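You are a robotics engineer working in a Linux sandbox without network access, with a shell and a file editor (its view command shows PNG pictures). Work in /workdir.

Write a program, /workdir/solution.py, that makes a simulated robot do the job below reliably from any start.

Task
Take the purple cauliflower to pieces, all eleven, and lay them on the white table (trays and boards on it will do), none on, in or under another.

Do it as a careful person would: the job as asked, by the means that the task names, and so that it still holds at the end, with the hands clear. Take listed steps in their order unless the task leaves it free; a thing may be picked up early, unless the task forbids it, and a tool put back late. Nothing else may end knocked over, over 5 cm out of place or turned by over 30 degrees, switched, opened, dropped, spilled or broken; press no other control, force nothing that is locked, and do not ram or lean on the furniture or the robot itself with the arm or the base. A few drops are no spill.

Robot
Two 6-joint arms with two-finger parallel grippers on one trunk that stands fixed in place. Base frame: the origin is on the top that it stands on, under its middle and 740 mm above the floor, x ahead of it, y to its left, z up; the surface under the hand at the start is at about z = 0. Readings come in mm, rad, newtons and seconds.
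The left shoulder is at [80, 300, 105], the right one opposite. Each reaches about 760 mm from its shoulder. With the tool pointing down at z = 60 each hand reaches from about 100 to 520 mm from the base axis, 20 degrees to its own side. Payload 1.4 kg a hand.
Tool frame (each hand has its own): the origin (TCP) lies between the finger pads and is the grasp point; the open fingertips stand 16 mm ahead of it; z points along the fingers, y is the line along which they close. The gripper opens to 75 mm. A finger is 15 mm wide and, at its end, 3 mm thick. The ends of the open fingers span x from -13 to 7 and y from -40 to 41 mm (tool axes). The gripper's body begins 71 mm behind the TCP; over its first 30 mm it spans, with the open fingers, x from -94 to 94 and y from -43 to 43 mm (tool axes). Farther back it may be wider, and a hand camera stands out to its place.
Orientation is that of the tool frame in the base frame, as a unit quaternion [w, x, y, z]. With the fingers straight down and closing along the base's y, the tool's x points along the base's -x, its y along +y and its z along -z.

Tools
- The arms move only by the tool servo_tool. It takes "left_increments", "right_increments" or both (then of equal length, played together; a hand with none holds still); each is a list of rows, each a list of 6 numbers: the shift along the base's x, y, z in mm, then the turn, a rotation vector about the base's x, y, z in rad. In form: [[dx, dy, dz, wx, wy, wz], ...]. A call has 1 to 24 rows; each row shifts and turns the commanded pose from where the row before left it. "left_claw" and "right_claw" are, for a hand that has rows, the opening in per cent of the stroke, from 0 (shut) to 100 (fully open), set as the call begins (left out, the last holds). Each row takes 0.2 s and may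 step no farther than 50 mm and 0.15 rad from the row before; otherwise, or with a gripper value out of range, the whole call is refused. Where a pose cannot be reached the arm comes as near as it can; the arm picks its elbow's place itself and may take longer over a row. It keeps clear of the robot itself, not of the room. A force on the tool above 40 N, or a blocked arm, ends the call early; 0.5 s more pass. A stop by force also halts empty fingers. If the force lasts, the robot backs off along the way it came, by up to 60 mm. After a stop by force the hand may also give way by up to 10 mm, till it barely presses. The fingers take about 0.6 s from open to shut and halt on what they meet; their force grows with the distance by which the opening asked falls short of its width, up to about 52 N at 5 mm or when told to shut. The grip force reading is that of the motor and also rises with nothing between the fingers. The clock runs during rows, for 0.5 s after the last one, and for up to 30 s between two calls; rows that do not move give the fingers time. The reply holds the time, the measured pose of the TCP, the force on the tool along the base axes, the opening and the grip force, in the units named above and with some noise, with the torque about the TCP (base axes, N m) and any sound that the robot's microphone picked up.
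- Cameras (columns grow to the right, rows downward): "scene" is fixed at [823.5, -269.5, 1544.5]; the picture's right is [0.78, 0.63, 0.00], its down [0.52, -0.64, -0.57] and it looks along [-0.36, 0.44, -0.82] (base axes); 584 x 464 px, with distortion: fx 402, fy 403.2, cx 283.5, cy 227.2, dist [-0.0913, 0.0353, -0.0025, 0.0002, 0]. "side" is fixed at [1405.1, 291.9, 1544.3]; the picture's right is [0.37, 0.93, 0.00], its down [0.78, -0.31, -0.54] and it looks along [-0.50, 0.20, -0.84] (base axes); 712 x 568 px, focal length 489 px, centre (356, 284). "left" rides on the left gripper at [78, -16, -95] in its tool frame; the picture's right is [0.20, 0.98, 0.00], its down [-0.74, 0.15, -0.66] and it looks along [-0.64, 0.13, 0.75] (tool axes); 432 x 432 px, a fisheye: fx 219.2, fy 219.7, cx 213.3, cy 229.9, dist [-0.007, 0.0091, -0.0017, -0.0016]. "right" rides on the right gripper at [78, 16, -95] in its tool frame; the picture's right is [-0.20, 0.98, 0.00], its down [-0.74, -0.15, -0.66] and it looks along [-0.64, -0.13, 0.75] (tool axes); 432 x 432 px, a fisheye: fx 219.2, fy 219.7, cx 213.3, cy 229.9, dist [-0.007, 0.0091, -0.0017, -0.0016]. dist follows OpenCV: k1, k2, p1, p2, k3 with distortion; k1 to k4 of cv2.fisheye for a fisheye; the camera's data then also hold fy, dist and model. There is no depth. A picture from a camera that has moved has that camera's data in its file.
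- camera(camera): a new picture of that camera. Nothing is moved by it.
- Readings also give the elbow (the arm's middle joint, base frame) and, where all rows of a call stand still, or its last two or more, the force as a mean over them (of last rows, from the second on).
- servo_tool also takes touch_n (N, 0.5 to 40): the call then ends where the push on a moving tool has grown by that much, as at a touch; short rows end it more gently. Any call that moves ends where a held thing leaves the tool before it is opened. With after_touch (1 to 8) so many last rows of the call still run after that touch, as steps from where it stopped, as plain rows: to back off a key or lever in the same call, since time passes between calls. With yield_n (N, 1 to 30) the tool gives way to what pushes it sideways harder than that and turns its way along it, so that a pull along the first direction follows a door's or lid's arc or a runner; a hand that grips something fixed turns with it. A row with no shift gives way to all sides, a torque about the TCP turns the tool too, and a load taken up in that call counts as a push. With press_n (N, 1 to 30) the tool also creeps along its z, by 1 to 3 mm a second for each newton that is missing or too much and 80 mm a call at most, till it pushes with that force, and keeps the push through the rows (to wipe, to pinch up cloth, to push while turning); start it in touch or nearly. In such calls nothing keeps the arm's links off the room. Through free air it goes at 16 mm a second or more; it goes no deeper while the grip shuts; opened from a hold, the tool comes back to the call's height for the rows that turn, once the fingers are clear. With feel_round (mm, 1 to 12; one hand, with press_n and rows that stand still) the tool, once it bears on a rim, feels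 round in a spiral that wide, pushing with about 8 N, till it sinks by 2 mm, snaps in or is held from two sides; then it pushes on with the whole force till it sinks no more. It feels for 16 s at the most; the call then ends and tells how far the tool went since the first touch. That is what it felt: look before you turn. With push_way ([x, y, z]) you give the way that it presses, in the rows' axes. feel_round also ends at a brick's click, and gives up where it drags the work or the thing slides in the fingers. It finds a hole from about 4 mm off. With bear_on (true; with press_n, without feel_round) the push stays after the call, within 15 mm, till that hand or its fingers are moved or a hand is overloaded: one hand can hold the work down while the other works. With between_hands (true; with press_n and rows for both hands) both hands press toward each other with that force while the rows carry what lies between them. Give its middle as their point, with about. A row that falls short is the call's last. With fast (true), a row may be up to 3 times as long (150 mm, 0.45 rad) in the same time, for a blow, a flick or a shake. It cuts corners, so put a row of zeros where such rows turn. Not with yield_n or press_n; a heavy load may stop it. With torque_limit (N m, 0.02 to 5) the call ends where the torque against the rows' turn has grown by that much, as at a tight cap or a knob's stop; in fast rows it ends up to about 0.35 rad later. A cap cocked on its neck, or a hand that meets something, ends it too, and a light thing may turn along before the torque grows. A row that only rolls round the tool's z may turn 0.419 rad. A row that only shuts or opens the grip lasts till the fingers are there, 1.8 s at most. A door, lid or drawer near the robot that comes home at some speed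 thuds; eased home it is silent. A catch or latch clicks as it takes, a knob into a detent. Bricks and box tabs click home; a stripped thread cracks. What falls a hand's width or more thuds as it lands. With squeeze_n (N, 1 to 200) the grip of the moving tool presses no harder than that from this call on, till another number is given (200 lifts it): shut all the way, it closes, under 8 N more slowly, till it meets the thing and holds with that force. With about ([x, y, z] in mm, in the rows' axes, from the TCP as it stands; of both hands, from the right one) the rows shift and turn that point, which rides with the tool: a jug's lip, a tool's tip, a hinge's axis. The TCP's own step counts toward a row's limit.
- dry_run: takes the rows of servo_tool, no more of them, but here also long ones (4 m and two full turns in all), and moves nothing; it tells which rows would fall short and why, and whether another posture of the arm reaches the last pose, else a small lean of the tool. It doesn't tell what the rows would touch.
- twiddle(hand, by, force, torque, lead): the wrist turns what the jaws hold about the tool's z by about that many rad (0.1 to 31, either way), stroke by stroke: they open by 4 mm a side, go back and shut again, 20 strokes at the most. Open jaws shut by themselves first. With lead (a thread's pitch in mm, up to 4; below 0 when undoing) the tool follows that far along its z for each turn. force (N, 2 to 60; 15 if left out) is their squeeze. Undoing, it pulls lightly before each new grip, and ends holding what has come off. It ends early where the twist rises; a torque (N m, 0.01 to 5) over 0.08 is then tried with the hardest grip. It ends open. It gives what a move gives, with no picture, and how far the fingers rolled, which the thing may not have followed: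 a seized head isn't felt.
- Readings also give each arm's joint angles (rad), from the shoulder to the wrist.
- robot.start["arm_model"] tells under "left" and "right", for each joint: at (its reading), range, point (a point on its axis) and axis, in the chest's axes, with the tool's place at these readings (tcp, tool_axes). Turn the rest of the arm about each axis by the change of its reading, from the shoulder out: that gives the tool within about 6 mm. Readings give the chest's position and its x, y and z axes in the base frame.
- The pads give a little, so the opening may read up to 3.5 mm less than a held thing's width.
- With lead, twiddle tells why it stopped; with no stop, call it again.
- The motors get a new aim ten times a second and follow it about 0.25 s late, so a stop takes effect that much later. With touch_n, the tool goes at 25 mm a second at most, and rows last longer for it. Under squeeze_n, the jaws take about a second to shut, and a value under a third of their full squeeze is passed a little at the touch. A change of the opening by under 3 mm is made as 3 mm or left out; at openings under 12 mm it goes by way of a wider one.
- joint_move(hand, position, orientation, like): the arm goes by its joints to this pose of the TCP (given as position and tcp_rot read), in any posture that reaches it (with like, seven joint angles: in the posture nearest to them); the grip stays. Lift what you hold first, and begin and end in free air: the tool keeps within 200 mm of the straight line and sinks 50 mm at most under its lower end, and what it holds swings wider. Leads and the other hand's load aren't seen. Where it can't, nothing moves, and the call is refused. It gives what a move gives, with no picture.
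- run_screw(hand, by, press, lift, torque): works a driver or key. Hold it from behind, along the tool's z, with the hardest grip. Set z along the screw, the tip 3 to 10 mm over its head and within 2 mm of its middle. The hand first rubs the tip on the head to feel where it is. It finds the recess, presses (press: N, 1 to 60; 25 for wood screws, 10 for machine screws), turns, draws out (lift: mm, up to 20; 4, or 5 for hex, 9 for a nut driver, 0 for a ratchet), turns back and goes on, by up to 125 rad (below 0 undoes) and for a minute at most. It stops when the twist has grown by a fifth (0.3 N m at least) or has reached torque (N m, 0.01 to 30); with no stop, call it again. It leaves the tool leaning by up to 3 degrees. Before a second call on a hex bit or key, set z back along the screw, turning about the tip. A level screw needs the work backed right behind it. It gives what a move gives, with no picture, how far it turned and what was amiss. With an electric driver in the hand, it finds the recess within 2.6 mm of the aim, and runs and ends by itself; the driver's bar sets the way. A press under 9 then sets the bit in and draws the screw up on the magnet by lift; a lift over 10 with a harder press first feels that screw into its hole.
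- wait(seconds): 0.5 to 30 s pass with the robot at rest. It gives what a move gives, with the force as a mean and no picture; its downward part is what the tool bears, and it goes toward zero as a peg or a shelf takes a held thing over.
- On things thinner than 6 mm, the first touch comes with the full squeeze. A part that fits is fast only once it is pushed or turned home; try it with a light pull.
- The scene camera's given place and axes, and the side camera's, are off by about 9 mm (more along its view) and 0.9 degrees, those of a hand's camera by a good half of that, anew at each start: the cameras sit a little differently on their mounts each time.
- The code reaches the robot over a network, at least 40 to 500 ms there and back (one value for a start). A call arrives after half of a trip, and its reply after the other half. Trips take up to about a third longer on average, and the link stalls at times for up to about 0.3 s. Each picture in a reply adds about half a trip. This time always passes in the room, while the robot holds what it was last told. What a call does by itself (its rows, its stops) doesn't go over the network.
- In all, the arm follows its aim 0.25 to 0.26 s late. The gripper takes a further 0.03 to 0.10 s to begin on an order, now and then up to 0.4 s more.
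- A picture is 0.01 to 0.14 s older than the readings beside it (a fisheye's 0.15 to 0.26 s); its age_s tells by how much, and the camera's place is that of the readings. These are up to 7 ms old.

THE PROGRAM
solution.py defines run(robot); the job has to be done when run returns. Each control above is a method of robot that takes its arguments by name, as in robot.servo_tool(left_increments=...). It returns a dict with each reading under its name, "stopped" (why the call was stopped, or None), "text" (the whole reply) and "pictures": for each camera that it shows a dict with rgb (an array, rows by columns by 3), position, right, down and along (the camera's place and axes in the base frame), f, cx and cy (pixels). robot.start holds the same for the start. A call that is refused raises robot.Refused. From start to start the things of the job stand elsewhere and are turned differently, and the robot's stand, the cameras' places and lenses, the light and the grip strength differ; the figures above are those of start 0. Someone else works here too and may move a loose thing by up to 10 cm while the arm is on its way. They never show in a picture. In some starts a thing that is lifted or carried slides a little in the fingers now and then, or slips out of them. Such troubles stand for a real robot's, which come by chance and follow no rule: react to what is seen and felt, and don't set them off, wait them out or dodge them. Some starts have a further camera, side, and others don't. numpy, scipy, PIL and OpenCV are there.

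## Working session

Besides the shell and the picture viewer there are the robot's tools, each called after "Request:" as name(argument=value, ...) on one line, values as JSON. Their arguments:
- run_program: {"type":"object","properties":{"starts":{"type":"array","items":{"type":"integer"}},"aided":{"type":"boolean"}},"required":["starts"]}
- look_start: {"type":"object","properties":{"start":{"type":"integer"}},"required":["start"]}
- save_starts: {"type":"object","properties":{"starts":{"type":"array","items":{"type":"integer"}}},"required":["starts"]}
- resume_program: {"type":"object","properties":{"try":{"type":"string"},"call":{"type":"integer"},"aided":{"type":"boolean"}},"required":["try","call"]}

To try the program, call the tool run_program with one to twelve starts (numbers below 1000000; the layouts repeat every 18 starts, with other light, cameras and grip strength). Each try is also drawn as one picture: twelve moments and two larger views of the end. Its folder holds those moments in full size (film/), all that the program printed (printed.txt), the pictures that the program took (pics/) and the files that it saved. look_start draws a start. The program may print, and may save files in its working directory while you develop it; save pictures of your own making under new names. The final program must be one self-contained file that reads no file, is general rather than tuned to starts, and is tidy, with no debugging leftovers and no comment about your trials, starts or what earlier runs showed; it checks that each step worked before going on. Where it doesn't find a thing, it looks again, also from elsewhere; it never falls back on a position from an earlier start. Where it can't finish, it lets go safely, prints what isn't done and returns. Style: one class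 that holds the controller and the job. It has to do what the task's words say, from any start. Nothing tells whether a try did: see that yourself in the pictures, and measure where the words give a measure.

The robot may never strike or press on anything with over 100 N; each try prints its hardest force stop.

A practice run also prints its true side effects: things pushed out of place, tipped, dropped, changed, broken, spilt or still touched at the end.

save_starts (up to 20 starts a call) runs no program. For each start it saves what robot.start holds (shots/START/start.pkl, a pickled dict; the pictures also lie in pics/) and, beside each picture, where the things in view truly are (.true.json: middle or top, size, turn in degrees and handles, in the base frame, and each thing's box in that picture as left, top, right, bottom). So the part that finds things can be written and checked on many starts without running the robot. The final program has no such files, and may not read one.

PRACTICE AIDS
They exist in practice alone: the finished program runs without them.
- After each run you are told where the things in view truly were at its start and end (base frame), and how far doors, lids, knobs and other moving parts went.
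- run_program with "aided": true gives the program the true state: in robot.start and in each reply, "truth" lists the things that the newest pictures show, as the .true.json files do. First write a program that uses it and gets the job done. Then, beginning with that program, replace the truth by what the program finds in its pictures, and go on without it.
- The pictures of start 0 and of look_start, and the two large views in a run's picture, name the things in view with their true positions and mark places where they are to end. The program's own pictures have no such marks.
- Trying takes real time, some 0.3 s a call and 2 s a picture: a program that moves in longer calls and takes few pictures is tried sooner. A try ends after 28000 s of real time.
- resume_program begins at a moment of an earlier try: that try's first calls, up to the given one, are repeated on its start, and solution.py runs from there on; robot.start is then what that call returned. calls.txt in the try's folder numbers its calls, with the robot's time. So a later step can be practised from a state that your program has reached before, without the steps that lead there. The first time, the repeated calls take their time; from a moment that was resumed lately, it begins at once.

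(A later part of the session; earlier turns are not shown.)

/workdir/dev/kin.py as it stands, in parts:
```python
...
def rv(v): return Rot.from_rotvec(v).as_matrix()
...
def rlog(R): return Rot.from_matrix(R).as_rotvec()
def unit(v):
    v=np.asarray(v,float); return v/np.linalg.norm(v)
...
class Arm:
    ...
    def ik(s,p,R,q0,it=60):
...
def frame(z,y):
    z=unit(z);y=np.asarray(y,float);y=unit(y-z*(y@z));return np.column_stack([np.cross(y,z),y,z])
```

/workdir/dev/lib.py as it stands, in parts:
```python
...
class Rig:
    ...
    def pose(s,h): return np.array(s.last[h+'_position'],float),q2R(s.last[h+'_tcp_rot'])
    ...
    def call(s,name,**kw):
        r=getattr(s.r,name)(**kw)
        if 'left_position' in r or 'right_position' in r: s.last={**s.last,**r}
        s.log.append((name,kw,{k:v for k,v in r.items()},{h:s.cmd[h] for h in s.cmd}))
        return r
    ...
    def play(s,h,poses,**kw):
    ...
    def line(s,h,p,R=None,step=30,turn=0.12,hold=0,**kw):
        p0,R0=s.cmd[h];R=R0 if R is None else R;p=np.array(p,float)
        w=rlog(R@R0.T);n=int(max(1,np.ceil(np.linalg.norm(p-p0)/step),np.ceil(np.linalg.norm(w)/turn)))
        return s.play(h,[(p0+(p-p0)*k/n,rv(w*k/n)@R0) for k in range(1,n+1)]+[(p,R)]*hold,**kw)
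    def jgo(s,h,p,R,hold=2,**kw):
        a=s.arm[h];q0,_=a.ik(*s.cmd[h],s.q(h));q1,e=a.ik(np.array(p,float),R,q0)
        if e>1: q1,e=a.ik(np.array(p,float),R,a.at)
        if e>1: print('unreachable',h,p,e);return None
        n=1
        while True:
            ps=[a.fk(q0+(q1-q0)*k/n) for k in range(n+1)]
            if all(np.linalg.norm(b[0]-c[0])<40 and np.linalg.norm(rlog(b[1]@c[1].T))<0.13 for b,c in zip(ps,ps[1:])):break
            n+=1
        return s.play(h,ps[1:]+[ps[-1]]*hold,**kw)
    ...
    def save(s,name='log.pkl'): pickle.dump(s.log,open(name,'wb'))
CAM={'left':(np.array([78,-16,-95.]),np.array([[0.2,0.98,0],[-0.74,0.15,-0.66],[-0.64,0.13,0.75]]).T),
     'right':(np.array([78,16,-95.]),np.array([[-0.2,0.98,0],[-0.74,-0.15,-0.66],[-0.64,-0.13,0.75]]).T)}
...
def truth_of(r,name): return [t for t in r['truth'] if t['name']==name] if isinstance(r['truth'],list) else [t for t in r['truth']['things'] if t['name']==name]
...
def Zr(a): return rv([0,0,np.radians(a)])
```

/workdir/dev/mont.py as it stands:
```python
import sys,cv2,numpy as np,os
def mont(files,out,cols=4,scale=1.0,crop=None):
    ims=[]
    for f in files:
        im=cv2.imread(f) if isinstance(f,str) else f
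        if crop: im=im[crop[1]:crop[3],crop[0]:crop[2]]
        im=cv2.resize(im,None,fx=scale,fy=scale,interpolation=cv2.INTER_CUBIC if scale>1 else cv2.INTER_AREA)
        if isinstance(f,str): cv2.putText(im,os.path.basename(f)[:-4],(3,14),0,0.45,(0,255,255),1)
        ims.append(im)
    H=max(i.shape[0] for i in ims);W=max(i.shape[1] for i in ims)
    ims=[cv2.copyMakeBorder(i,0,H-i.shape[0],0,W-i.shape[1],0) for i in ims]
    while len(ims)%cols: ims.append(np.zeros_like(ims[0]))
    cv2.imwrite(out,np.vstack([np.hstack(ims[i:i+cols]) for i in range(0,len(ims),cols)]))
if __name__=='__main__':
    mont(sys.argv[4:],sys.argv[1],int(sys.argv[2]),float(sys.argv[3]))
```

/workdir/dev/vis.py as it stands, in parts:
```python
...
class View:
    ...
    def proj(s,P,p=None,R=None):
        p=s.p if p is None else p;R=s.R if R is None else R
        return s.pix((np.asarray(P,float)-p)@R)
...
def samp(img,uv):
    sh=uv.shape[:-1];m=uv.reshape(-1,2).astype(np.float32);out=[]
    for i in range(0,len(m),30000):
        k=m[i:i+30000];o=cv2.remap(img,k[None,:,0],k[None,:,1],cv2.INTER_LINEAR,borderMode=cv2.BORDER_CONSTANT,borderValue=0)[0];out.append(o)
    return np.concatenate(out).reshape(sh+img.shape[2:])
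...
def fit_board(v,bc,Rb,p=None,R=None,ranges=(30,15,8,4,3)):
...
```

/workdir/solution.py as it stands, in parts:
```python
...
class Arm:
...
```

View /workdir/tmp/m.png

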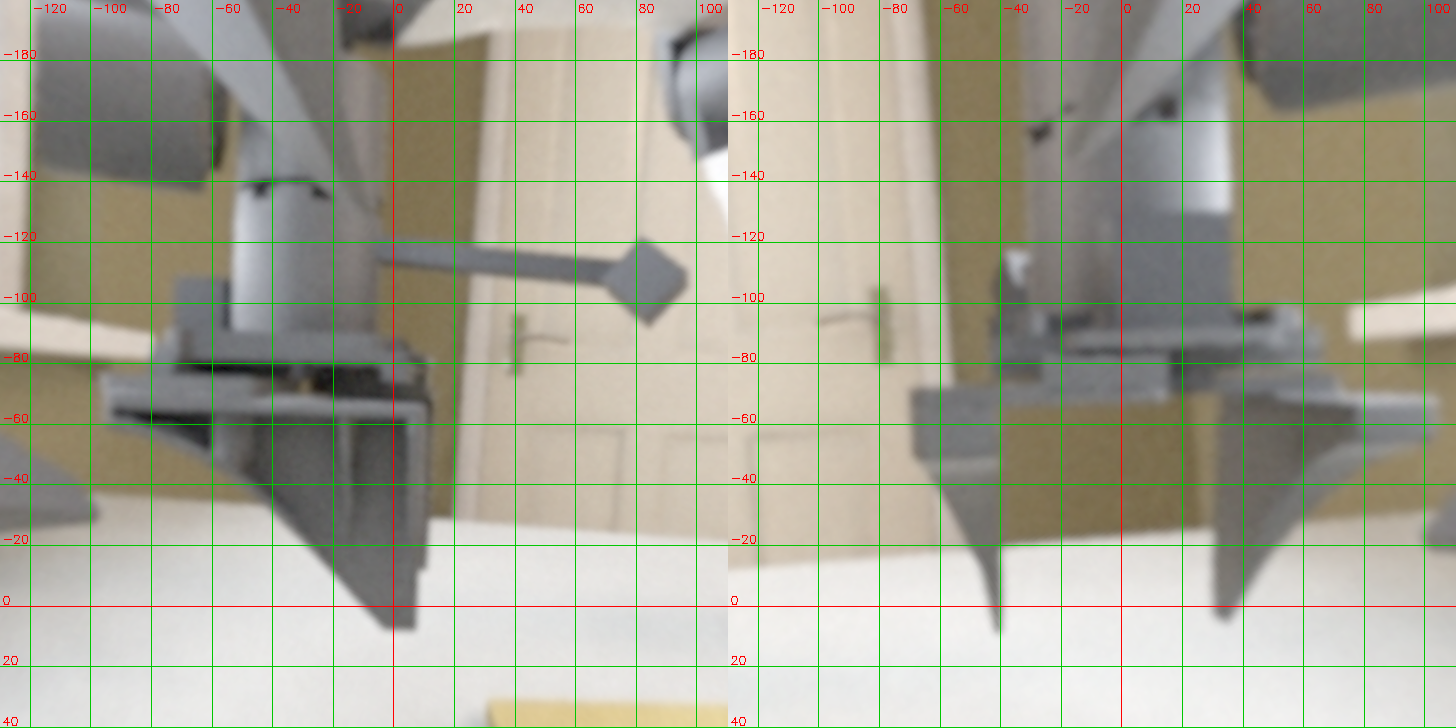

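```bash
cd /workdir/dev; cat >> vis.py <<'EOF'
def find_tips(v,h,gap=75.):
    """pixel of both fingertip apexes (against a light background)"""
    t,C=CAM[h];u,_,w=np.linalg.svd(C);C=u@w
    g=cv2.GaussianBlur(v.rgb.astype(np.float32).mean(2),(0,0),0.5);out=[]
    for sg in(-1,1):
        P=np.array([7,sg*(gap/2+1),16.]);uv=v.proj(P,t,C);base=v.proj(P+[0,sg*5,-30],t,C)
        d=unit(uv-base);n=np.array([-d[1],d[0]])
        a=np.arange(-45,30,0.25);b=np.arange(-32,32.1,0.25)
        S=samp(g,uv+a[:,None,None]*d+b[None,:,None]*n)
        bg=np.percentile(S[-120:],60);fg=np.percentile(S[:80],8)
        m=S<(bg+fg)/2
        lab,k=ndi.label(m);l=np.bincount(lab[:40].ravel(),minlength=k+1);l[0]=0;m=lab==l.argmax()
        top=np.where(m.any(1))[0].max()
        bg=np.median(S[min(top+8,len(a)-2):top+24,max(0,int(np.where(m[top])[0].mean())-20):int(np.where(m[top])[0].mean())+20])
        fg=np.percentile(S[max(0,top-60):top][m[max(0,top-60):top]],25)
        m=S<(bg+fg)/2
        lab,k=ndi.label(m);l=np.bincount(lab[max(0,top-60):top-20].ravel(),minlength=k+1);l[0]=0;m=lab==l.argmax()
        top=np.where(m.any(1))[0].max()
        c=np.where(m[top-6:top+1])[1].mean()
        out.append(uv+a[top]*d+np.interp(c,np.arange(len(b)),b)*n)
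    return np.array(out)
def mount(v,h,gap=75.,tip=(7,1.,16)):
    t,C=CAM[h];u,_,w=np.linalg.svd(C);C=u@w
    uv=find_tips(v,h,gap);P=np.array([[tip[0],sg*(gap/2+tip[1]),tip[2]] for sg in(-1,1)])
    r=least_squares(lambda x:np.r_[(v.proj(P,t+x[:3],rv(np.radians(x[3:]))@C)-uv).ravel()/0.4,x[:3]/6,x[3:]/0.4],np.zeros(6))
    return t+r.x[:3],rv(np.radians(r.x[3:]))@C,r.x,np.abs(r.fun[:4]).max()*0.4
EOF
cat > an5.py <<'EOF'
exec(open('kin.py').read());exec(open('lib.py').read());exec(open('vis.py').read())
np.set_printoptions(suppress=True,precision=1,linewidth=200)
X={'left':[],'right':[]}
for s in range(1,18):
    st=pickle.load(open(f'../shots/{s}/start.pkl','rb'));o=[]
    for h in ('left','right'):
        v=View(st['pictures'][h]);t,C,x,e=mount(v,h);o+=[x,round(e,2)];X[h].append(x)
    print(s,*o)
for h in X: print(h,np.median(X[h],0),np.std(X[h],0))
log=pickle.load(open('../runs/005_start7/log.pkl','rb'))
for name,kw,r,cmd in log[:18]:
    if name!='camera': last=r;continue
    h=kw['camera'];gap=last[h+'_finger_gap']
    if gap>20: print(h,gap,mount(View(r['pictures'][h]),h,gap)[2:])
EOF
python3 an5.py
```

```text
1 [-4.2 -2.5  0.9 -0.1 -0.   0.2] 0.1 [ 5.1 -1.7  4.5 -0.4  0.1  0.6] 0.32
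2 [ 0.4 -1.9 -6.1  0.2 -0.  -0.3] 0.17 [ 4.3 -0.6 -6.8  0.1 -0.  -0. ] 0.04
3 [ 4.   5.5 -4.2  0.1  0.  -0.3] 0.15 [-9.6 -2.2  2.7 -0.1 -0.1  0.3] 0.14
4 [-0.9  3.6  0.9  0.1 -0.  -0.2] 0.08 [  7.1   5.8 -10.7   0.    0.   -0.1] 0.08
5 [ 2.3 -3.  -8.2  0.2 -0.  -0.2] 0.13 [-3.7  2.2  2.4 -0.1 -0.   0.1] 0.08
6 [ 3.1  4.9 -8.5 -0.  -0.  -0.1] 0.06 [ 0.6  1.9  3.8  0.   0.  -0.1] 0.02
7 [ 0.8 -3.8 -2.3  0.1 -0.  -0.1] 0.08 [ 1.1  0.8 -1.  -0.   0.   0. ] 0.01
8 [-0.7 -0.1  6.  -0.   0.   0.1] 0.03 [ 2.7 -4.1  1.1 -0.1  0.   0.3] 0.13
9 [ 4.7  2.1  0.1 -0.   0.  -0. ] 0.02 [-1.3 -5.2  1.9 -0.1 -0.   0.3] 0.16
10 [ 0.3 -1.1  6.2  0.3  0.  -0.5] 0.27 [ 6.2 -6.2 -4.7 -0.1  0.   0.3] 0.16
11 [ 5.2  1.1 -7.6  0.3  0.  -0.5] 0.28 [-1.6 -2.   4.7 -0.2  0.   0.3] 0.16
12 [ 1.1  3.9 -1.8  0.1 -0.  -0.2] 0.11 [ 7.4 -1.4 -2.9  0.   0.   0. ] 0.04
13 [ 4.  -4.3  2.3  0.2  0.  -0.2] 0.15 [ 1.2 -2.7  2.9 -0.3  0.   0.5] 0.28
14 [ 7.9  0.4 -1.3  0.   0.1 -0.1] 0.04 [-1.4 -4.7 -2.6 -0.1 -0.   0.3] 0.16
15 [ 1.2  4.9 -4.9 -0.1 -0.   0.1] 0.06 [ 6.5  6.1 -1.6  0.   0.  -0.1] 0.05
16 [-7.4  0.9  0.4  0.1 -0.1 -0.2] 0.12 [ 0.1  3.9 -2.3 -0.1 -0.   0.1] 0.09
17 [ 21.    5.3 -23.1   3.5   0.1  -5.4] 3.47 [ 3.5 -3.8  1.8 -0.3  0.   0.5] 0.25
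left [ 1.2  0.9 -1.8  0.1 -0.  -0.2] [5.8 3.2 6.6 0.8 0.  1.2]
right [ 1.2 -1.7  1.1 -0.1  0.   0.3] [4.3 3.6 4.1 0.1 0.  0.2]
left 75.1 (array([ 0.9, -3.8, -2.5,  0.2, -0. , -0.2]), np.float64(0.12081337937357262))
right 75.1 (array([ 1.2,  0.8, -1.1,  0. ,  0. , -0.1]), np.float64(0.030759203345667174))
left 49.9 (array([ 0.4, -3.7, -1.6,  0.1, -0. , -0.1]), np.float64(0.12830513968191326))
right 49.9 (array([ 0.4,  0.7, -0.1, -0. ,  0. ,  0. ]), np.float64(0.033866183077549294))
left 24.9 (array([-0.2, -3.6, -0.8,  0.1, -0. , -0. ]), np.float64(0.07440183899916519))
right 24.9 (array([-0.2,  0.5,  0.8,  0.1,  0. , -0.1]), np.float64(0.13145295836937976))
left 74.8 (array([ 0.7, -3.8, -2.1,  0.2, -0. , -0.2]), np.float64(0.11007320582521629))
right 75.1 (array([ 1.1,  0.8, -1.1,  0. ,  0. , -0.1]), np.float64(0.03518830486817137))
```

```bash
cd /workdir/dev; sed -i 's/tip=(7,1.,16)/tip=(7,1.3,16)/' vis.py; cat > lib2.py <<'EOF'
np.set_printoptions(suppress=True,precision=1,linewidth=200)
def H(p,R): T=np.eye(4);T[:3,:3]=R;T[:3,3]=p;return T
def PR(T): return T[:3,3].copy(),T[:3,:3].copy()
inv=np.linalg.inv
class Dev(Rig):
    def __init__(s,robot,state=None):
        if state: 
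            S=pickle.load(open(state,'rb')); robot.start.setdefault('arm_model',S['model'])
        Rig.__init__(s,robot); s.model=robot.start['arm_model']
        if state:
            s.mnt,s.D,s.board,s.M=S['mnt'],S['D'],S['board'],S['M']; s.cmd=S['cmd']; return
        s.mnt={h:H(*mount(View(robot.start['pictures'][h]),h)[:2]) for h in s.arm}
        s.D={h:np.eye(4) for h in s.arm}
        b=truth_of(robot.start,'yellow parts board')[0];s.board=(np.array(b['centre']),Zr(b['yaw']+180))
        s.M=H(s.board[0]+[0,0,6],s.board[1])@H([-20.6,37.4,0],np.eye(3))
    def keep(s,name):
        pickle.dump(dict(mnt=s.mnt,D=s.D,board=s.board,M=s.M,cmd=s.cmd,model=s.model),open(name,'wb'));print('KEEP',name,'after call',len(s.log))
    def true(s,h): return s.D[h]@H(*s.pose(h))
    def look(s,h):
        r=s.call('camera',camera=h);v=View(r['pictures'][h]);p,R=PR(s.true(h)@s.mnt[h]);v.p,v.R=p,R
        p,R,e,n=fit_board(v,*s.board)
        if e<0.3 and (n>5).sum()>=3: s.D[h]=H(p,R)@inv(s.mnt[h])@inv(H(*s.pose(h)))
        else: print('  board fit poor',e,n)
        return r
    def want(s,h,T): return PR(inv(s.D[h])@T)
    def tgo(s,h,T,**kw): return s.jgo(h,*s.want(h,T),**kw)
    def tline(s,h,T,**kw): return s.line(h,*s.want(h,T),**kw)
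    def settle(s,h,T,tol=1.0,n=4,**kw):
        for i in range(n):
            p,R=s.want(h,T);pm,Rm=s.pose(h);e=p-pm;w=rlog(R@Rm.T)
            if np.linalg.norm(e)<tol and np.linalg.norm(w)<0.015: break
            pc,Rc=s.cmd[h];s.play(h,[(pc+e*0.9,rv(w*0.9)@Rc)]*2,**kw)
    def shift(s,h,T0,T1,n,hold=0,**kw):
        """move the command by the rigid motion that takes T0 to T1 (true frame)"""
        p0,R0=s.want(h,T0);p1,R1=s.want(h,T1);pc,Rc=s.cmd[h];w=rlog(R1@R0.T)
        ps=[(pc+(p1-p0)*k/n,rv(w*k/n)@Rc) for k in range(1,n+1)]
        return s.play(h,ps+ps[-1:]*hold,**kw)
    def claw(s,h,mm,n=4,**kw): return s.play(h,[s.cmd[h]]*n,**{h+'_claw':float(mm/0.75)},**kw)
    def inM(s,h,tag=''):
        p,R=PR(inv(s.M)@s.true(h));L=s.last;Rm=s.M[:3,:3]
        print(tag,h,'t',L['time'],'inM',p,'z',np.round(R[:,2],2).tolist(),'y',np.round(R[:,1],2).tolist(),'F',Rm.T@L.get(h+'_mean force',L[h+'_contact_force']),'M',np.round(Rm.T@L[h+'_moment'],2).tolist(),'gap',L[h+'_finger_gap'],'gf',L[h+'_gripper_force'])
    def things(s,r=None):
        r=r or s.last;o=[]
        for t in r['truth']:
            if 'purple' in t['name']: o.append((inv(s.M)@np.r_[t['centre'],1])[:3].round().astype(int).tolist()+[round(t['yaw']),t.get('tilt')])
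        print('   ',o)
def sounds(r): return [l for l in r['text'].split('\n') if not l.startswith(('left','right','chest','time'))]
def back(T,d): return T@H([0,0,-d],np.eye(3))
def about(pt,w): return H(pt,np.eye(3))@H([0,0,0],rv(w))@H(-np.array(pt,float),np.eye(3))
EOF
cat > build.sh <<'EOF'
#!/bin/bash
cd /workdir/dev; cat kin.py lib.py vis.py lib2.py "$@" > ../solution.py
EOF
cat > e4.py <<'EOF'
def run(robot):
    g=Dev(robot);M=g.M
    a=np.radians(55)
    G=M@H([-42,-13,18],frame([np.cos(a),0,-np.sin(a)],[0,-1,0]))
    h='right'
    g.tgo(h,back(G,70),right_claw=50);g.look(h);g.inM(h)
    g.tline(h,back(G,25),hold=2);g.look(h);g.settle(h,back(G,25));g.look(h);g.inM(h);g.settle(h,back(G,25));g.inM(h)
    g.shift(h,back(G,25),G,6,hold=2);g.inM(h);g.settle(h,G,n=2);g.look(h);g.inM(h,'at stem');g.things()
    r=g.claw(h,0,8,squeeze_n=25);g.inM(h,'closed');r=g.look(h);g.things(r);g.inM(h)
    g.keep('/workdir/dev/s_hold.pkl')
    h='left'
    G=M@H([26,-20,81],frame([0,0,-1],[0,1,0]))
    for s in(1,-1):
        T=G@H([0,0,0],Zr(0 if s>0 else 180));print(np.degrees(g.arm[h].ik(*PR(T),g.arm[h].at)[0]),g.arm[h].ik(*PR(T),g.arm[h].at)[1])
    g.tgo(h,back(G,50),left_claw=64);g.look(h);g.settle(h,back(G,50));g.look(h);g.inM(h);g.settle(h,back(G,50))
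    g.shift(h,back(G,50),back(G,10),5,hold=2);g.settle(h,back(G,10));g.look(h);g.inM(h,'above')
    g.settle(h,back(G,10));g.inM(h,'above')
    for k in range(4):
        g.shift(h,back(G,10),back(G,6),1,hold=2);g.inM(h,'down')
    g.look(h);g.inM(h);g.things()
    g.claw(h,0,8,squeeze_n=25);g.inM(h,'closed');g.look(h);g.things();g.look('right')
    g.keep('/workdir/dev/s_D.pkl')
    T=g.true(h);piv=(M@[20,-10,33,1])[:3]
    for k in range(10):
        T1=about(piv,M[:3,0]*np.radians(-4))@T
        r=g.shift(h,T,T1,2,hold=2);T=T1;g.inM(h,'bend %d'%k);g.inM('right','       ');print(sounds(r));g.things()
        if k%3==2: g.call('camera',camera='left');g.call('camera',camera='right')
    g.save()
EOF
./build.sh e4.py
```

```text
(no output)
```

Request:
run_program(starts=[4], aided=true)

```text
start 4: the program ran to its end; ended at 86 s after 62 calls; force stops 0; side effects: none; picture: runs/006_start4/film.png
truly, at the start (base frame, mm): white table top [345.0, -31.0, 0.0], turned 90.0 degrees; purple cauliflower middle [179.0, -9.0, 31.0], turned 85.0 degrees; purple floret middle [184.0, 53.0, 30.0], turned 85.0 degrees; purple floret middle [184.0, 41.0, 55.0], turned 85.0 degrees; purple floret middle [207.0, 39.0, 33.0], turned 85.0 degrees; purple floret middle [181.0, 16.0, 71.0], turned 85.0 degrees; purple floret middle [205.0, 17.0, 56.0], turned 85.0 degrees; purple floret middle [220.0, 12.0, 32.0], turned 85.0 degrees; purple floret middle [186.0, -12.0, 67.0], turned 85.0 degrees; purple floret middle [213.0, -13.0, 38.0], turned 85.0 degrees; purple floret middle [180.0, -29.0, 55.0], turned 85.0 degrees; purple floret middle [199.0, -30.0, 35.0], turned 85.0 degrees; yellow parts board middle [198.0, 10.0, 6.0], turned -95.0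 degrees
truly, at the end (base frame, mm): white table top [345.0, -31.0, 0.0], turned 90.0 degrees; purple cauliflower middle [179.0, -9.0, 31.0], turned 85.0 degrees; purple floret middle [184.0, 53.0, 30.0], turned 85.0 degrees; purple floret middle [184.0, 41.0, 55.0], turned 85.0 degrees; purple floret middle [207.0, 39.0, 33.0], turned 85.0 degrees; purple floret middle [181.0, 16.0, 71.0], turned 85.0 degrees; purple floret middle [205.0, 17.0, 56.0], turned 85.0 degrees; purple floret middle [220.0, 12.0, 32.0], turned 85.0 degrees; purple floret middle [186.0, -12.0, 67.0], turned 85.0 degrees; purple floret middle [213.0, -13.0, 38.0], turned 85.0 degrees; purple floret middle [180.0, -29.0, 55.0], turned 85.0 degrees; purple floret middle [199.0, -30.0, 35.0], turned 85.0 degrees; yellow parts board middle [198.0, 10.0, 6.0], turned -95.0 degrees
 -0.85] y [0.19, -0.98, 0.06] F [-0.1  0.2  0.4] M [-0.0, 0.02, 0.04] gap 0.0 gf 11.1
[]
    [[0, -20, 19, 85, 0], [62, -20, 18, 85, 0], [50, -21, 43, 85, 0], [50, -44, 21, 85, 0], [25, -20, 59, 85, 0], [28, -44, 44, 85, 0], [25, -59, 20, 85, 0], [-2, -27, 55, 85, 0], [-1, -54, 26, 85, 0], [-20, -23, 43, 85, 0], [-19, -42, 23, 85, 0]]
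bend 6 left t 80.0 inM [ 92.  -56.1  81.1] z [-0.05, -0.17, -0.99] y [0.27, 0.95, -0.17] F [-0.3  0.1  0.6] M [0.03, -0.01, 0.03] gap 0.0 gf 10.4
        right t 80.0 inM [-85.5 -40.9  37.7] z [0.53, 0.04, -0.85] y [0.19, -0.98, 0.06] F [-0.1  0.2  0.4] M [0.02, 0.03, 0.02] gap 0.0 gf 12.1
[]
    [[0, -20, 19, 85, 0], [62, -20, 18, 85, 0], [50, -21, 43, 85, 0], [50, -44, 21, 85, 0], [25, -20, 59, 85, 0], [28, -44, 44, 85, 0], [25, -59, 20, 85, 0], [-2, -27, 55, 85, 0], [-1, -54, 26, 85, 0], [-20, -23, 43, 85, 0], [-19, -42, 23, 85, 0]]
bend 7 left t 81.4 inM [ 93.2 -54.8  82.5] z [-0.05, -0.2, -0.98] y [0.28, 0.94, -0.21] F [-0.3  0.1  0.6] M [0.04, 0.01, 0.02] gap 0.0 gf 10.8
        right t 81.4 inM [-85.5 -40.9  37.7] z [0.53, 0.04, -0.85] y [0.19, -0.98, 0.06] F [-0.1  0.2  0.4] M [0.04, 0.05, 0.0] gap 0.0 gf 11.4
[]
    [[0, -20, 19, 85, 0], [62, -20, 18, 85, 0], [50, -21, 43, 85, 0], [50, -44, 21, 85, 0], [25, -20, 59, 85, 0], [28, -44, 44, 85, 0], [25, -59, 20, 85, 0], [-2, -27, 55, 85, 0], [-1, -54, 26, 85, 0], [-20, -23, 43, 85, 0], [-19, -42, 23, 85, 0]]
bend 8 left t 82.8 inM [ 94.8 -53.9  82.7] z [-0.06, -0.23, -0.97] y [0.28, 0.93, -0.24] F [-0.3  0.1  0.6] M [0.04, 0.0, -0.03] gap 0.0 gf 10.9
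        right t 82.8 inM [-85.5 -40.9  37.7] z [0.53, 0.04, -0.85] y [0.19, -0.98, 0.06] F [-0.1  0.2  0.4] M [0.02, 0.0, -0.01] gap 0.0 gf 10.8
[]
    [[0, -20, 19, 85, 0], [62, -20, 18, 85, 0], [50, -21, 43, 85, 0], [50, -44, 21, 85, 0], [25, -20, 59, 85, 0], [28, -44, 44, 85, 0], [25, -59, 20, 85, 0], [-2, -27, 55, 85, 0], [-1, -54, 26, 85, 0], [-20, -23, 43, 85, 0], [-19, -42, 23, 85, 0]]
bend 9 left t 85.7 inM [ 96.4 -52.9  82.7] z [-0.06, -0.26, -0.96] y [0.29, 0.92, -0.26] F [-0.3  0.1  0.6] M [0.07, 0.01, 0.01] gap 0.0 gf 11.1
        right t 85.7 inM [-85.5 -41.   37.6] z [0.53, 0.04, -0.85] y [0.19, -0.98, 0.06] F [-0.1  0.2  0.4] M [-0.02, 0.04, 0.0] gap 0.0 gf 11.7
[]
    [[0, -20, 19, 85, 0], [62, -20, 18, 85, 0], [50, -21, 43, 85, 0], [50, -44, 21, 85, 0], [25, -20, 59, 85, 0], [28, -44, 44, 85, 0], [25, -59, 20, 85, 0], [-2, -27, 55, 85, 0], [-1, -54, 26, 85, 0], [-20, -23, 43, 85, 0], [-19, -42, 23, 85, 0]]
```

```bash
cd /workdir; head -30 runs/006_start4/printed.txt | cut -c1-220; python3 dev/mont.py tmp/m.png 5 0.7 $(ls runs/006_start4/pics/0*.png | grep -v 000_ | head -10)
```

```text
unreachable right [164.7 -90.2  87.3] 77.68414899740385
  board fit poor 0.06334215109544218 [0 3 0 6]
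 right t 0.0 inM [-265.  -263.3  113. ] z [0.01, 0.01, -1.0] y [1.0, 0.08, 0.01] F [-0.2  0.6 -0.5] M [0.02, 0.0, -0.01] gap 75.1 gf 0.0
 right t 10.1 inM [-85.7 -43.4  43.2] z [0.51, 0.03, -0.86] y [0.19, -0.98, 0.08] F [ 0.4 -1.2 -0.3] M [0.02, 0.03, 0.02] gap 75.1 gf 0.1
 right t 15.5 inM [-86.7 -41.2  42.2] z [0.52, 0.04, -0.86] y [0.19, -0.98, 0.07] F [ 1.3 -1.  -0.3] M [-0.01, 0.04, -0.02] gap 75.1 gf 0.0
 right t 16.9 inM [-84.8 -43.4  42.4] z [0.52, 0.03, -0.85] y [0.19, -0.98, 0.08] F [1.  0.7 1.6] M [-0.0, 0.04, -0.03] gap 75.1 gf 0.0
at stem right t 19.4 inM [-83.6 -42.2  41.6] z [0.53, 0.04, -0.85] y [0.19, -0.98, 0.07] F [1.1 0.3 1. ] M [-0.03, 0.01, 0.0] gap 75.1 gf 0.0
    [[0, -20, 19, 85, 0], [62, -20, 18, 85, 0], [50, -21, 43, 85, 0], [50, -44, 21, 85, 0], [25, -20, 59, 85, 0], [28, -44, 44, 85, 0], [25, -59, 20, 85, 0], [-2, -27, 55, 85, 0], [-1, -54, 26, 85, 0], [-20, -23, 43, 85,
closed right t 26.3 inM [-84.3 -41.9  39.9] z [0.53, 0.04, -0.85] y [0.19, -0.98, 0.07] F [ 0.6 -0.4  0.7] M [0.02, 0.02, -0.04] gap 0.0 gf 11.2
    [[0, -20, 19, 85, 0], [62, -20, 18, 85, 0], [50, -21, 43, 85, 0], [50, -44, 21, 85, 0], [25, -20, 59, 85, 0], [28, -44, 44, 85, 0], [25, -59, 20, 85, 0], [-2, -27, 55, 85, 0], [-1, -54, 26, 85, 0], [-20, -23, 43, 85,
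 right t 26.3 inM [-84.4 -42.   39.7] z [0.53, 0.04, -0.85] y [0.19, -0.98, 0.07] F [ 0.6 -0.4  0.7] M [0.02, 0.02, -0.04] gap 0.0 gf 11.2
KEEP /workdir/dev/s_hold.pkl after call 18
[ 61.5  -0.7 112.6  68.1  90.  118. ] 101.8250367880147
[ 70.3  16.8  92.5  70.7  90.  -24.7] 0.00046544928845770986
unreachable left [181.1  16.9 143. ] 101.82503678801456
  board fit poor 0.12884086807340087 [4 0 0 5]
 left t 34.5 inM [ 79.  -57.8 127.9] z [-0.02, 0.03, -1.0] y [0.25, 0.97, 0.02] F [-0.   0.1 -0. ] M [-0.06, 0.01, 0.0] gap 75.1 gf 0.0
above left t 47.2 inM [ 81.4 -55.   91.4] z [-0.02, 0.03, -1.0] y [0.25, 0.97, 0.03] F [-0.7 -0.6  1.1] M [0.03, -0.02, -0.01] gap 75.1 gf 0.0
above left t 52.7 inM [ 81.4 -56.   91.3] z [-0.02, 0.03, -1.0] y [0.24, 0.97, 0.03] F [-0.7 -0.6  1.1] M [-0.03, -0.05, -0.03] gap 75.1 gf 0.1
down left t 54.3 inM [ 81.  -56.4  89.1] z [-0.02, 0.03, -1.0] y [0.24, 0.97, 0.02] F [-0.3 -0.3  0.5] M [0.03, -0.06, -0.02] gap 75.1 gf 0.0
down left t 55.9 inM [ 80.7 -56.6  84.9] z [-0.03, 0.02, -1.0] y [0.24, 0.97, 0.02] F [-0.5 -0.1  0.9] M [0.02, -0.03, 0.01] gap 75.1 gf 0.1
down left t 57.5 inM [ 80.5 -56.9  81.6] z [-0.03, 0.02, -1.0] y [0.24, 0.97, 0.02] F [-0.5  0.   0.7] M [0.01, -0.02, 0.0] gap 75.1 gf 0.0
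down left t 59.1 inM [ 80.1 -58.1  78.2] z [-0.03, 0.02, -1.0] y [0.24, 0.97, 0.01] F [-0.3  0.2  0.9] M [0.02, -0.04, 0.03] gap 75.1 gf 0.1
 left t 59.1 inM [ 80.3 -57.9  78.4] z [-0.03, 0.02, -1.0] y [0.24, 0.97, 0.01] F [-0.3  0.2  0.9] M [0.02, -0.04, 0.03] gap 75.1 gf 0.1
    [[0, -20, 19, 85, 0], [62, -20, 18, 85, 0], [50, -21, 43, 85, 0], [50, -44, 21, 85, 0], [25, -20, 59, 85, 0], [28, -44, 44, 85, 0], [25, -59, 20, 85, 0], [-2, -27, 55, 85, 0], [-1, -54, 26, 85, 0], [-20, -23, 43, 85,
closed left t 65.8 inM [ 81. -58.  76.] z [-0.03, 0.02, -1.0] y [0.24, 0.97, 0.02] F [-0.3  0.1  0.6] M [0.0, -0.02, 0.03] gap 0.0 gf 11.0
    [[0, -20, 19, 85, 0], [62, -20, 18, 85, 0], [50, -21, 43, 85, 0], [50, -44, 21, 85, 0], [25, -20, 59, 85, 0], [28, -44, 44, 85, 0], [25, -59, 20, 85, 0], [-2, -27, 55, 85, 0], [-1, -54, 26, 85, 0], [-20, -23, 43, 85,
KEEP /workdir/dev/s_D.pkl after call 46
bend 0 left t 68.7 inM [ 81.2 -56.3  72.3] z [-0.03, 0.03, -1.0] y [0.24, 0.97, 0.02] F [-0.3  0.1  0.6] M [0.02, -0.01, 0.0] gap 0.0 gf 11.1
        right t 68.7 inM [-85.4 -41.2  38. ] z [0.53, 0.04, -0.85] y [0.19, -0.98, 0.06] F [-0.1  0.2  0.4] M [0.02, 0.05, -0.02] gap 0.0 gf 11.0
```

View /workdir/tmp/m.png

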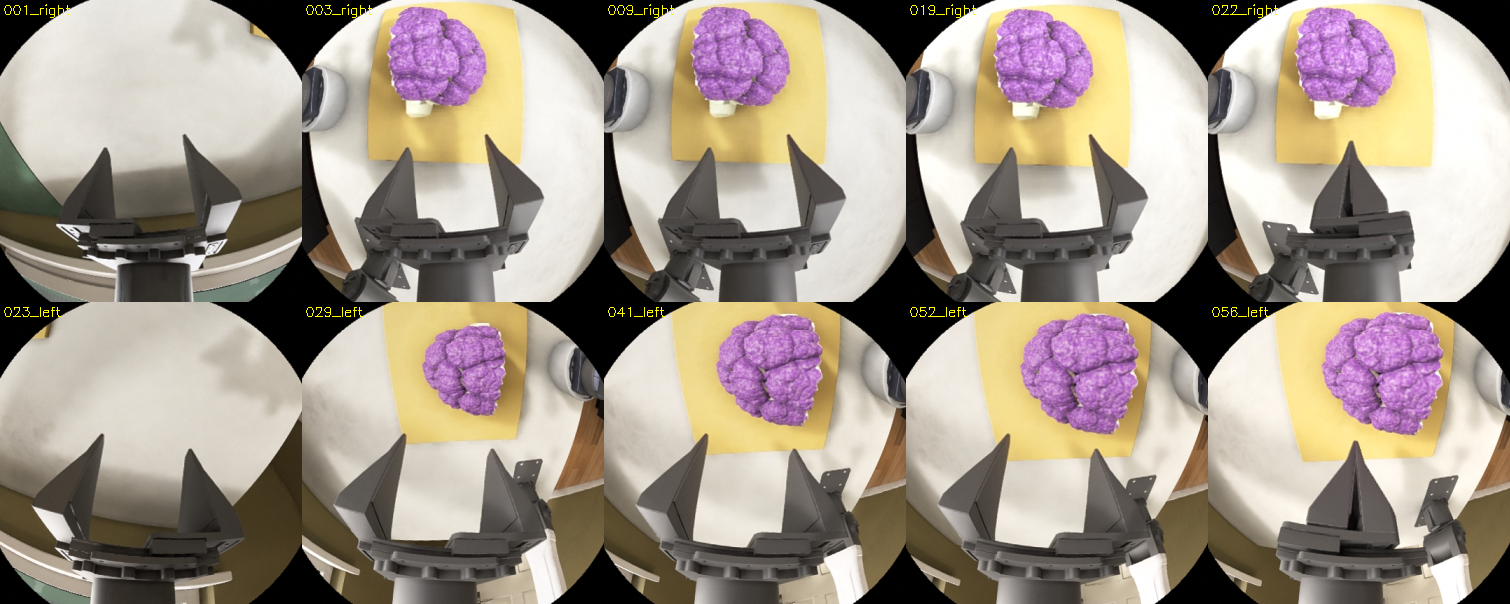

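```bash
cd /workdir/dev; python3 - <<'EOF'
s=open('lib.py').read()
s=s.replace("print('unreachable',h,p,e);return None","raise RuntimeError('unreachable %s %s %s'%(h,p,e))")
open('lib.py','w').write(s)
s=open('e4.py').read()
s=s.replace("a=np.radians(55)","a=np.radians(47)").replace("H([-42,-13,18],frame([np.cos(a),0,-np.sin(a)],[0,-1,0]))","H([-44,-13,20],frame([np.cos(a),0,-np.sin(a)],[0,1,0]))")
s=s.replace("frame([0,0,-1],[0,1,0]))","frame([0,0,-1],[0,-1,0]))").replace("g.things()\n        if k%3==2","(g.things() if k%3==2 else 0)\n        if k%3==2")
s=s.replace("g.tgo(h,back(G,70),right_claw=50)","g.tgo(h,H([0,0,50],np.eye(3))@back(G,25),right_claw=50)")
s=s.replace("    g.save()","    g.save();print('\\n'*400)")
open('e4.py','w').write(s)
EOF
./build.sh e4.py; cd ..; python3 - <<'EOF'
from solution import *
st=pickle.load(open('shots/4/start.pkl','rb'));M=H([198,10,12],Zr(85))@H([-20.6,37.4,0],np.eye(3))
a=np.radians(47);G=M@H([-44,-13,20],frame([np.cos(a),0,-np.sin(a)],[0,1,0]))
A=Arm(st['arm_model']['right'],np.array([0,0,105.]))
for T in (G,back(G,25),H([0,0,50],np.eye(3))@back(G,25)):
    q,e=A.ik(*PR(T),A.at);print(np.degrees(q),e,T@[78,16,-95,1])
EOF
```

```text
[ 58.8 -22.3 151.6  10.7  72.5 -19.8] 0.024452471744142754 [ 141.5 -172.2   48.3    1. ]
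[ 56.4 -28.8 150.4  19.1  71.  -21.7] 0.01102073259351039 [ 140.  -189.2   66.6    1. ]
[ 56.4 -31.6 140.1  32.2  71.  -21.7] 0.003133068017270589 [ 140.  -189.2  116.6    1. ]
```

Request:
run_program(starts=[4], aided=true)

```text
start 4: the program ran to its end; ended at 90 s after 63 calls; force stops 0; side effects: cf core is still touched; picture: runs/007_start4/film.png
truly, at the start (base frame, mm): white table top [345.0, -31.0, 0.0], turned 90.0 degrees; purple cauliflower middle [179.0, -9.0, 31.0], turned 85.0 degrees; purple floret middle [184.0, 53.0, 30.0], turned 85.0 degrees; purple floret middle [184.0, 41.0, 55.0], turned 85.0 degrees; purple floret middle [207.0, 39.0, 33.0], turned 85.0 degrees; purple floret middle [181.0, 16.0, 71.0], turned 85.0 degrees; purple floret middle [205.0, 17.0, 56.0], turned 85.0 degrees; purple floret middle [220.0, 12.0, 32.0], turned 85.0 degrees; purple floret middle [186.0, -12.0, 67.0], turned 85.0 degrees; purple floret middle [213.0, -13.0, 38.0], turned 85.0 degrees; purple floret middle [180.0, -29.0, 55.0], turned 85.0 degrees; purple floret middle [199.0, -30.0, 35.0], turned 85.0 degrees; yellow parts board middle [198.0, 10.0, 6.0], turned -95.0 degrees
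truly, at the end (base frame, mm): white table top [345.0, -31.0, 0.0], turned 90.0 degrees; purple cauliflower middle [178.0, -1.0, 32.0], turned 88.0 degrees; purple floret middle [180.0, 61.0, 30.0], turned 88.0 degrees; purple floret middle [181.0, 50.0, 56.0], turned 88.0 degrees; purple floret middle [204.0, 48.0, 33.0], turned 88.0 degrees; purple floret middle [180.0, 24.0, 71.0], turned 88.0 degrees; purple floret middle [203.0, 27.0, 56.0], turned 88.0 degrees; purple floret middle [218.0, 23.0, 32.0], turned 88.0 degrees; purple floret middle [186.0, -3.0, 67.0], turned 88.0 degrees; purple floret middle [212.0, -3.0, 38.0], turned 88.0 degrees; purple floret middle [181.0, -21.0, 55.0], turned 88.0 degrees; purple floret middle [199.0, -21.0, 35.0], turned 88.0 degrees; yellow parts board middle [198.0, 10.0, 6.0], turned -95.0 degrees
     right t 77.7 inM [-43.7 -11.9  18.5] z [0.68, -0.0, -0.73] y [-0.0, 1.0, -0.01] F [-1.6  0.9  1.7] M [-0.1, -0.08, -0.05] gap 21.8 gf 21.0
[]
bend 5 left t 79.5 inM [ 45.7 -51.3  88.4] z [-0.0, -0.01, -1.0] y [0.17, -0.98, 0.01] F [ 0.6 -1.3  3.5] M [0.09, 0.24, 0.12] gap 0.0 gf 0.0
        right t 79.5 inM [-43.7 -11.9  18.5] z [0.68, -0.0, -0.73] y [-0.0, 1.0, -0.01] F [-1.9  0.4  1.5] M [-0.13, -0.08, -0.07] gap 21.8 gf 21.1
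[]
    [[8, -18, 20, 88, 1], [70, -15, 18, 88, 1], [59, -17, 44, 88, 1], [59, -40, 21, 88, 1], [33, -18, 59, 88, 1], [38, -41, 44, 88, 1], [35, -56, 20, 88, 1], [7, -27, 55, 88, 1], [9, -52, 26, 88, 1], [-12, -23, 43, 88, 1], [-10, -41, 23, 88, 1]]
bend 6 left t 82.7 inM [ 45.7 -51.3  88.4] z [-0.0, -0.01, -1.0] y [0.17, -0.98, 0.01] F [ 0.4 -1.3  3.2] M [0.08, 0.29, 0.06] gap 0.0 gf 0.1
        right t 82.7 inM [-43.7 -11.9  18.5] z [0.68, -0.0, -0.73] y [-0.0, 1.0, -0.01] F [-1.8  1.1  1.7] M [-0.08, -0.11, -0.02] gap 21.8 gf 21.0
[]
bend 7 left t 84.5 inM [ 45.7 -51.3  88.4] z [-0.0, -0.01, -1.0] y [0.17, -0.98, 0.01] F [ 0.2 -1.8  2.9] M [0.12, 0.24, 0.1] gap 0.0 gf 0.1
        right t 84.5 inM [-43.7 -11.9  18.5] z [0.68, -0.0, -0.73] y [-0.0, 1.0, -0.01] F [-1.7  1.   1.5] M [-0.09, -0.09, 0.0] gap 21.8 gf 20.5
[]
bend 8 left t 86.2 inM [ 45.7 -51.3  88.4] z [-0.0, -0.01, -1.0] y [0.17, -0.98, 0.01] F [ 0.7 -1.   3.1] M [0.09, 0.25, 0.09] gap 0.0 gf 0.0
        right t 86.2 inM [-43.7 -11.9  18.5] z [0.68, -0.0, -0.73] y [-0.0, 1.0, -0.01] F [-1.5  1.1  1.3] M [-0.1, -0.08, -0.05] gap 21.8 gf 21.0
[]
    [[8, -18, 20, 88, 1], [70, -15, 18, 88, 1], [59, -17, 44, 88, 1], [59, -40, 21, 88, 1], [33, -18, 59, 88, 1], [38, -41, 44, 88, 1], [35, -56, 20, 88, 1], [7, -27, 55, 88, 1], [9, -52, 26, 88, 1], [-12, -23, 43, 88, 1], [-10, -41, 23, 88, 1]]
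bend 9 left t 89.5 inM [ 45.8 -51.3  88.4] z [-0.0, -0.01, -1.0] y [0.17, -0.98, 0.01] F [ 0.5 -1.5  3. ] M [0.09, 0.28, 0.08] gap 0.0 gf 0.0
        right t 89.5 inM [-43.6 -11.9  18.5] z [0.69, -0.0, -0.73] y [-0.0, 1.0, -0.01] F [-1.3  0.6  1.3] M [-0.14, -0.1, -0.04] gap 21.8 gf 20.7
[]
```

```bash
cd /workdir; head -32 runs/007_start4/printed.txt | cut -c1-200; python3 dev/mont.py tmp/m.png 5 0.8 $(ls runs/007_start4/pics/0*.png | grep -v 000_ | head -12 | tail -10)
```

```text
 right t 3.8 inM [-62.8 -18.3  89.5] z [0.66, -0.05, -0.75] y [0.03, 1.0, -0.04] F [ 0.9 -0.6  1. ] M [-0.01, 0.07, -0.07] gap 38.1 gf 0.0
 right t 11.2 inM [-61.3 -12.1  37. ] z [0.68, 0.0, -0.73] y [-0.01, 1.0, -0.0] F [0.2 0.3 0.6] M [0.05, 0.02, -0.02] gap 38.1 gf 0.1
 right t 17.5 inM [-61.6 -13.1  37. ] z [0.68, -0.0, -0.73] y [0.0, 1.0, -0.0] F [0.2 0.3 0.6] M [-0.06, 0.0, -0.02] gap 38.1 gf 0.0
 right t 20.1 inM [-46.4 -12.2  23. ] z [0.68, 0.01, -0.74] y [-0.0, 1.0, 0.01] F [-1.4 -1.   1.4] M [0.03, 0.01, 0.02] gap 38.1 gf 0.2
at stem right t 22.9 inM [-44.9 -13.3  18.5] z [0.68, -0.0, -0.73] y [0.01, 1.0, 0.0] F [-1.4 -1.   1.4] M [0.06, 0.04, 0.03] gap 38.1 gf 0.1
    [[5, -19, 19, 85, 0], [67, -19, 18, 85, 0], [56, -21, 43, 85, 0], [55, -44, 21, 85, 0], [30, -20, 59, 85, 0], [33, -43, 44, 85, 0], [29, -59, 20, 85, 0], [3, -27, 55, 85, 0], [4, -53, 26, 85, 0], 
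closed right t 27.0 inM [-44.2 -13.3  18.6] z [0.68, -0.0, -0.73] y [0.01, 1.0, 0.0] F [-1.1 -0.3  1. ] M [-0.02, 0.03, -0.04] gap 21.8 gf 21.9
    [[7, -21, 20, 87, 0], [69, -19, 18, 87, 0], [57, -21, 43, 87, 0], [57, -44, 21, 87, 0], [31, -21, 59, 87, 0], [36, -45, 44, 87, 0], [33, -59, 20, 87, 0], [5, -29, 55, 87, 0], [6, -56, 26, 87, 0], 
 right t 27.0 inM [-44.4 -13.5  18.8] z [0.68, -0.0, -0.73] y [0.01, 1.0, 0.0] F [-1.1 -0.3  1. ] M [-0.02, 0.03, -0.04] gap 21.8 gf 21.9
KEEP /workdir/dev/s_hold.pkl after call 18
[ 70.3  16.8  92.5  70.7  90.  -24.7] 0.00046544928843176496
[ 61.5  -0.7 112.6  68.1  90.  118. ] 101.82503678801469
 left t 36.9 inM [ 49.8 -69.8 122.1] z [-0.0, 0.02, -1.0] y [0.29, -0.96, -0.02] F [ 0.1 -0.  -0.1] M [0.04, 0.01, 0.02] gap 47.9 gf 0.0
above left t 49.7 inM [ 54.8 -70.2  93.4] z [0.02, -0.05, -1.0] y [0.23, -0.97, 0.05] F [-0.9 -1.8  2.6] M [0.42, 0.55, 0.43] gap 47.3 gf 0.0
above left t 55.3 inM [ 54.4 -69.7  94. ] z [0.02, -0.05, -1.0] y [0.23, -0.97, 0.06] F [-0.9 -1.8  2.6] M [0.45, 0.57, 0.46] gap 47.3 gf 0.1
down left t 56.9 inM [ 54.  -69.8  93.4] z [0.02, -0.06, -1.0] y [0.23, -0.97, 0.06] F [ 3.1 -7.1  6.3] M [0.45, 0.68, 0.41] gap 47.3 gf 0.0
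down left t 58.1 inM [ 54.  -69.8  93.4] z [0.02, -0.06, -1.0] y [0.23, -0.97, 0.06] F [ 3.1 -7.1  6.3] M [0.49, 0.7, 0.44] gap 47.3 gf 0.0
down left t 59.3 inM [ 54.2 -69.7  93.3] z [0.02, -0.06, -1.0] y [0.23, -0.97, 0.06] F [ 3.1 -7.1  6.3] M [0.49, 0.7, 0.47] gap 47.3 gf 0.0
down left t 60.6 inM [ 54.2 -69.6  93.2] z [0.02, -0.06, -1.0] y [0.23, -0.97, 0.06] F [ 3.1 -7.1  6.3] M [0.49, 0.74, 0.41] gap 47.3 gf 0.0
 left t 60.6 inM [ 54.1 -69.7  93.1] z [0.02, -0.06, -1.0] y [0.23, -0.97, 0.06] F [ 3.1 -7.1  6.3] M [0.49, 0.74, 0.41] gap 47.3 gf 0.0
    [[8, -18, 19, 88, 0], [69, -15, 18, 88, 0], [58, -18, 43, 88, 0], [59, -41, 21, 88, 0], [32, -18, 59, 88, 0], [37, -42, 44, 88, 0], [34, -57, 20, 88, 0], [6, -27, 55, 88, 0], [8, -54, 26, 88, 0], 
closed left t 65.8 inM [ 45.8 -53.3  88.6] z [-0.0, -0.01, -1.0] y [0.18, -0.98, 0.01] F [ 1.1 -2.8  3.3] M [0.05, 0.2, 0.08] gap 0.0 gf 0.0
    [[8, -18, 20, 88, 1], [70, -15, 18, 88, 1], [59, -17, 44, 88, 1], [59, -40, 21, 88, 1], [33, -17, 59, 88, 1], [38, -41, 44, 88, 1], [34, -56, 20, 88, 1], [6, -26, 55, 88, 1], [9, -52, 26, 88, 1], 
KEEP /workdir/dev/s_D.pkl after call 47
bend 0 left t 69.1 inM [ 45.7 -51.3  88.5] z [-0.0, -0.01, -1.0] y [0.17, -0.98, 0.01] F [ 0.5 -1.3  3.4] M [0.11, 0.24, 0.07] gap 0.0 gf 0.0
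        right t 69.1 inM [-43.8 -11.8  18.5] z [0.68, -0.0, -0.73] y [-0.0, 1.0, -0.01] F [-1.8  0.6  1.3] M [-0.09, -0.07, -0.05] gap 21.8 gf 21.0
[]
bend 1 left t 70.9 inM [ 45.7 -51.3  88.5] z [-0.0, -0.01, -1.0] y [0.17, -0.98, 0.01] F [ 0.1 -1.4  3.2] M [0.11, 0.27, 0.09] gap 0.0 gf 0.0
        right t 70.9 inM [-43.8 -11.9  18.5] z [0.68, -0.0, -0.73] y [-0.0, 1.0, -0.01] F [-1.9  0.7  1.5] M [-0.11, -0.11, -0.02] gap 21.8 gf 21.1
[]
bend 2 left t 72.7 inM [ 45.7 -51.3  88.5] z [-0.0, -0.01, -1.0] y [0.17, -0.98, 0.01] F [ 0.5 -1.3  3. ] M [0.09, 0.28, 0.08] gap 0.0 gf 0.1
        right t 72.7 inM [-43.8 -11.9  18.5] z [0.68, -0.0, -0.73] y [-0.0, 1.0, -0.01] F [-2.   0.7  1.4] M [-0.09, -0.06, -0.02] gap 21.8 gf 21.1
```

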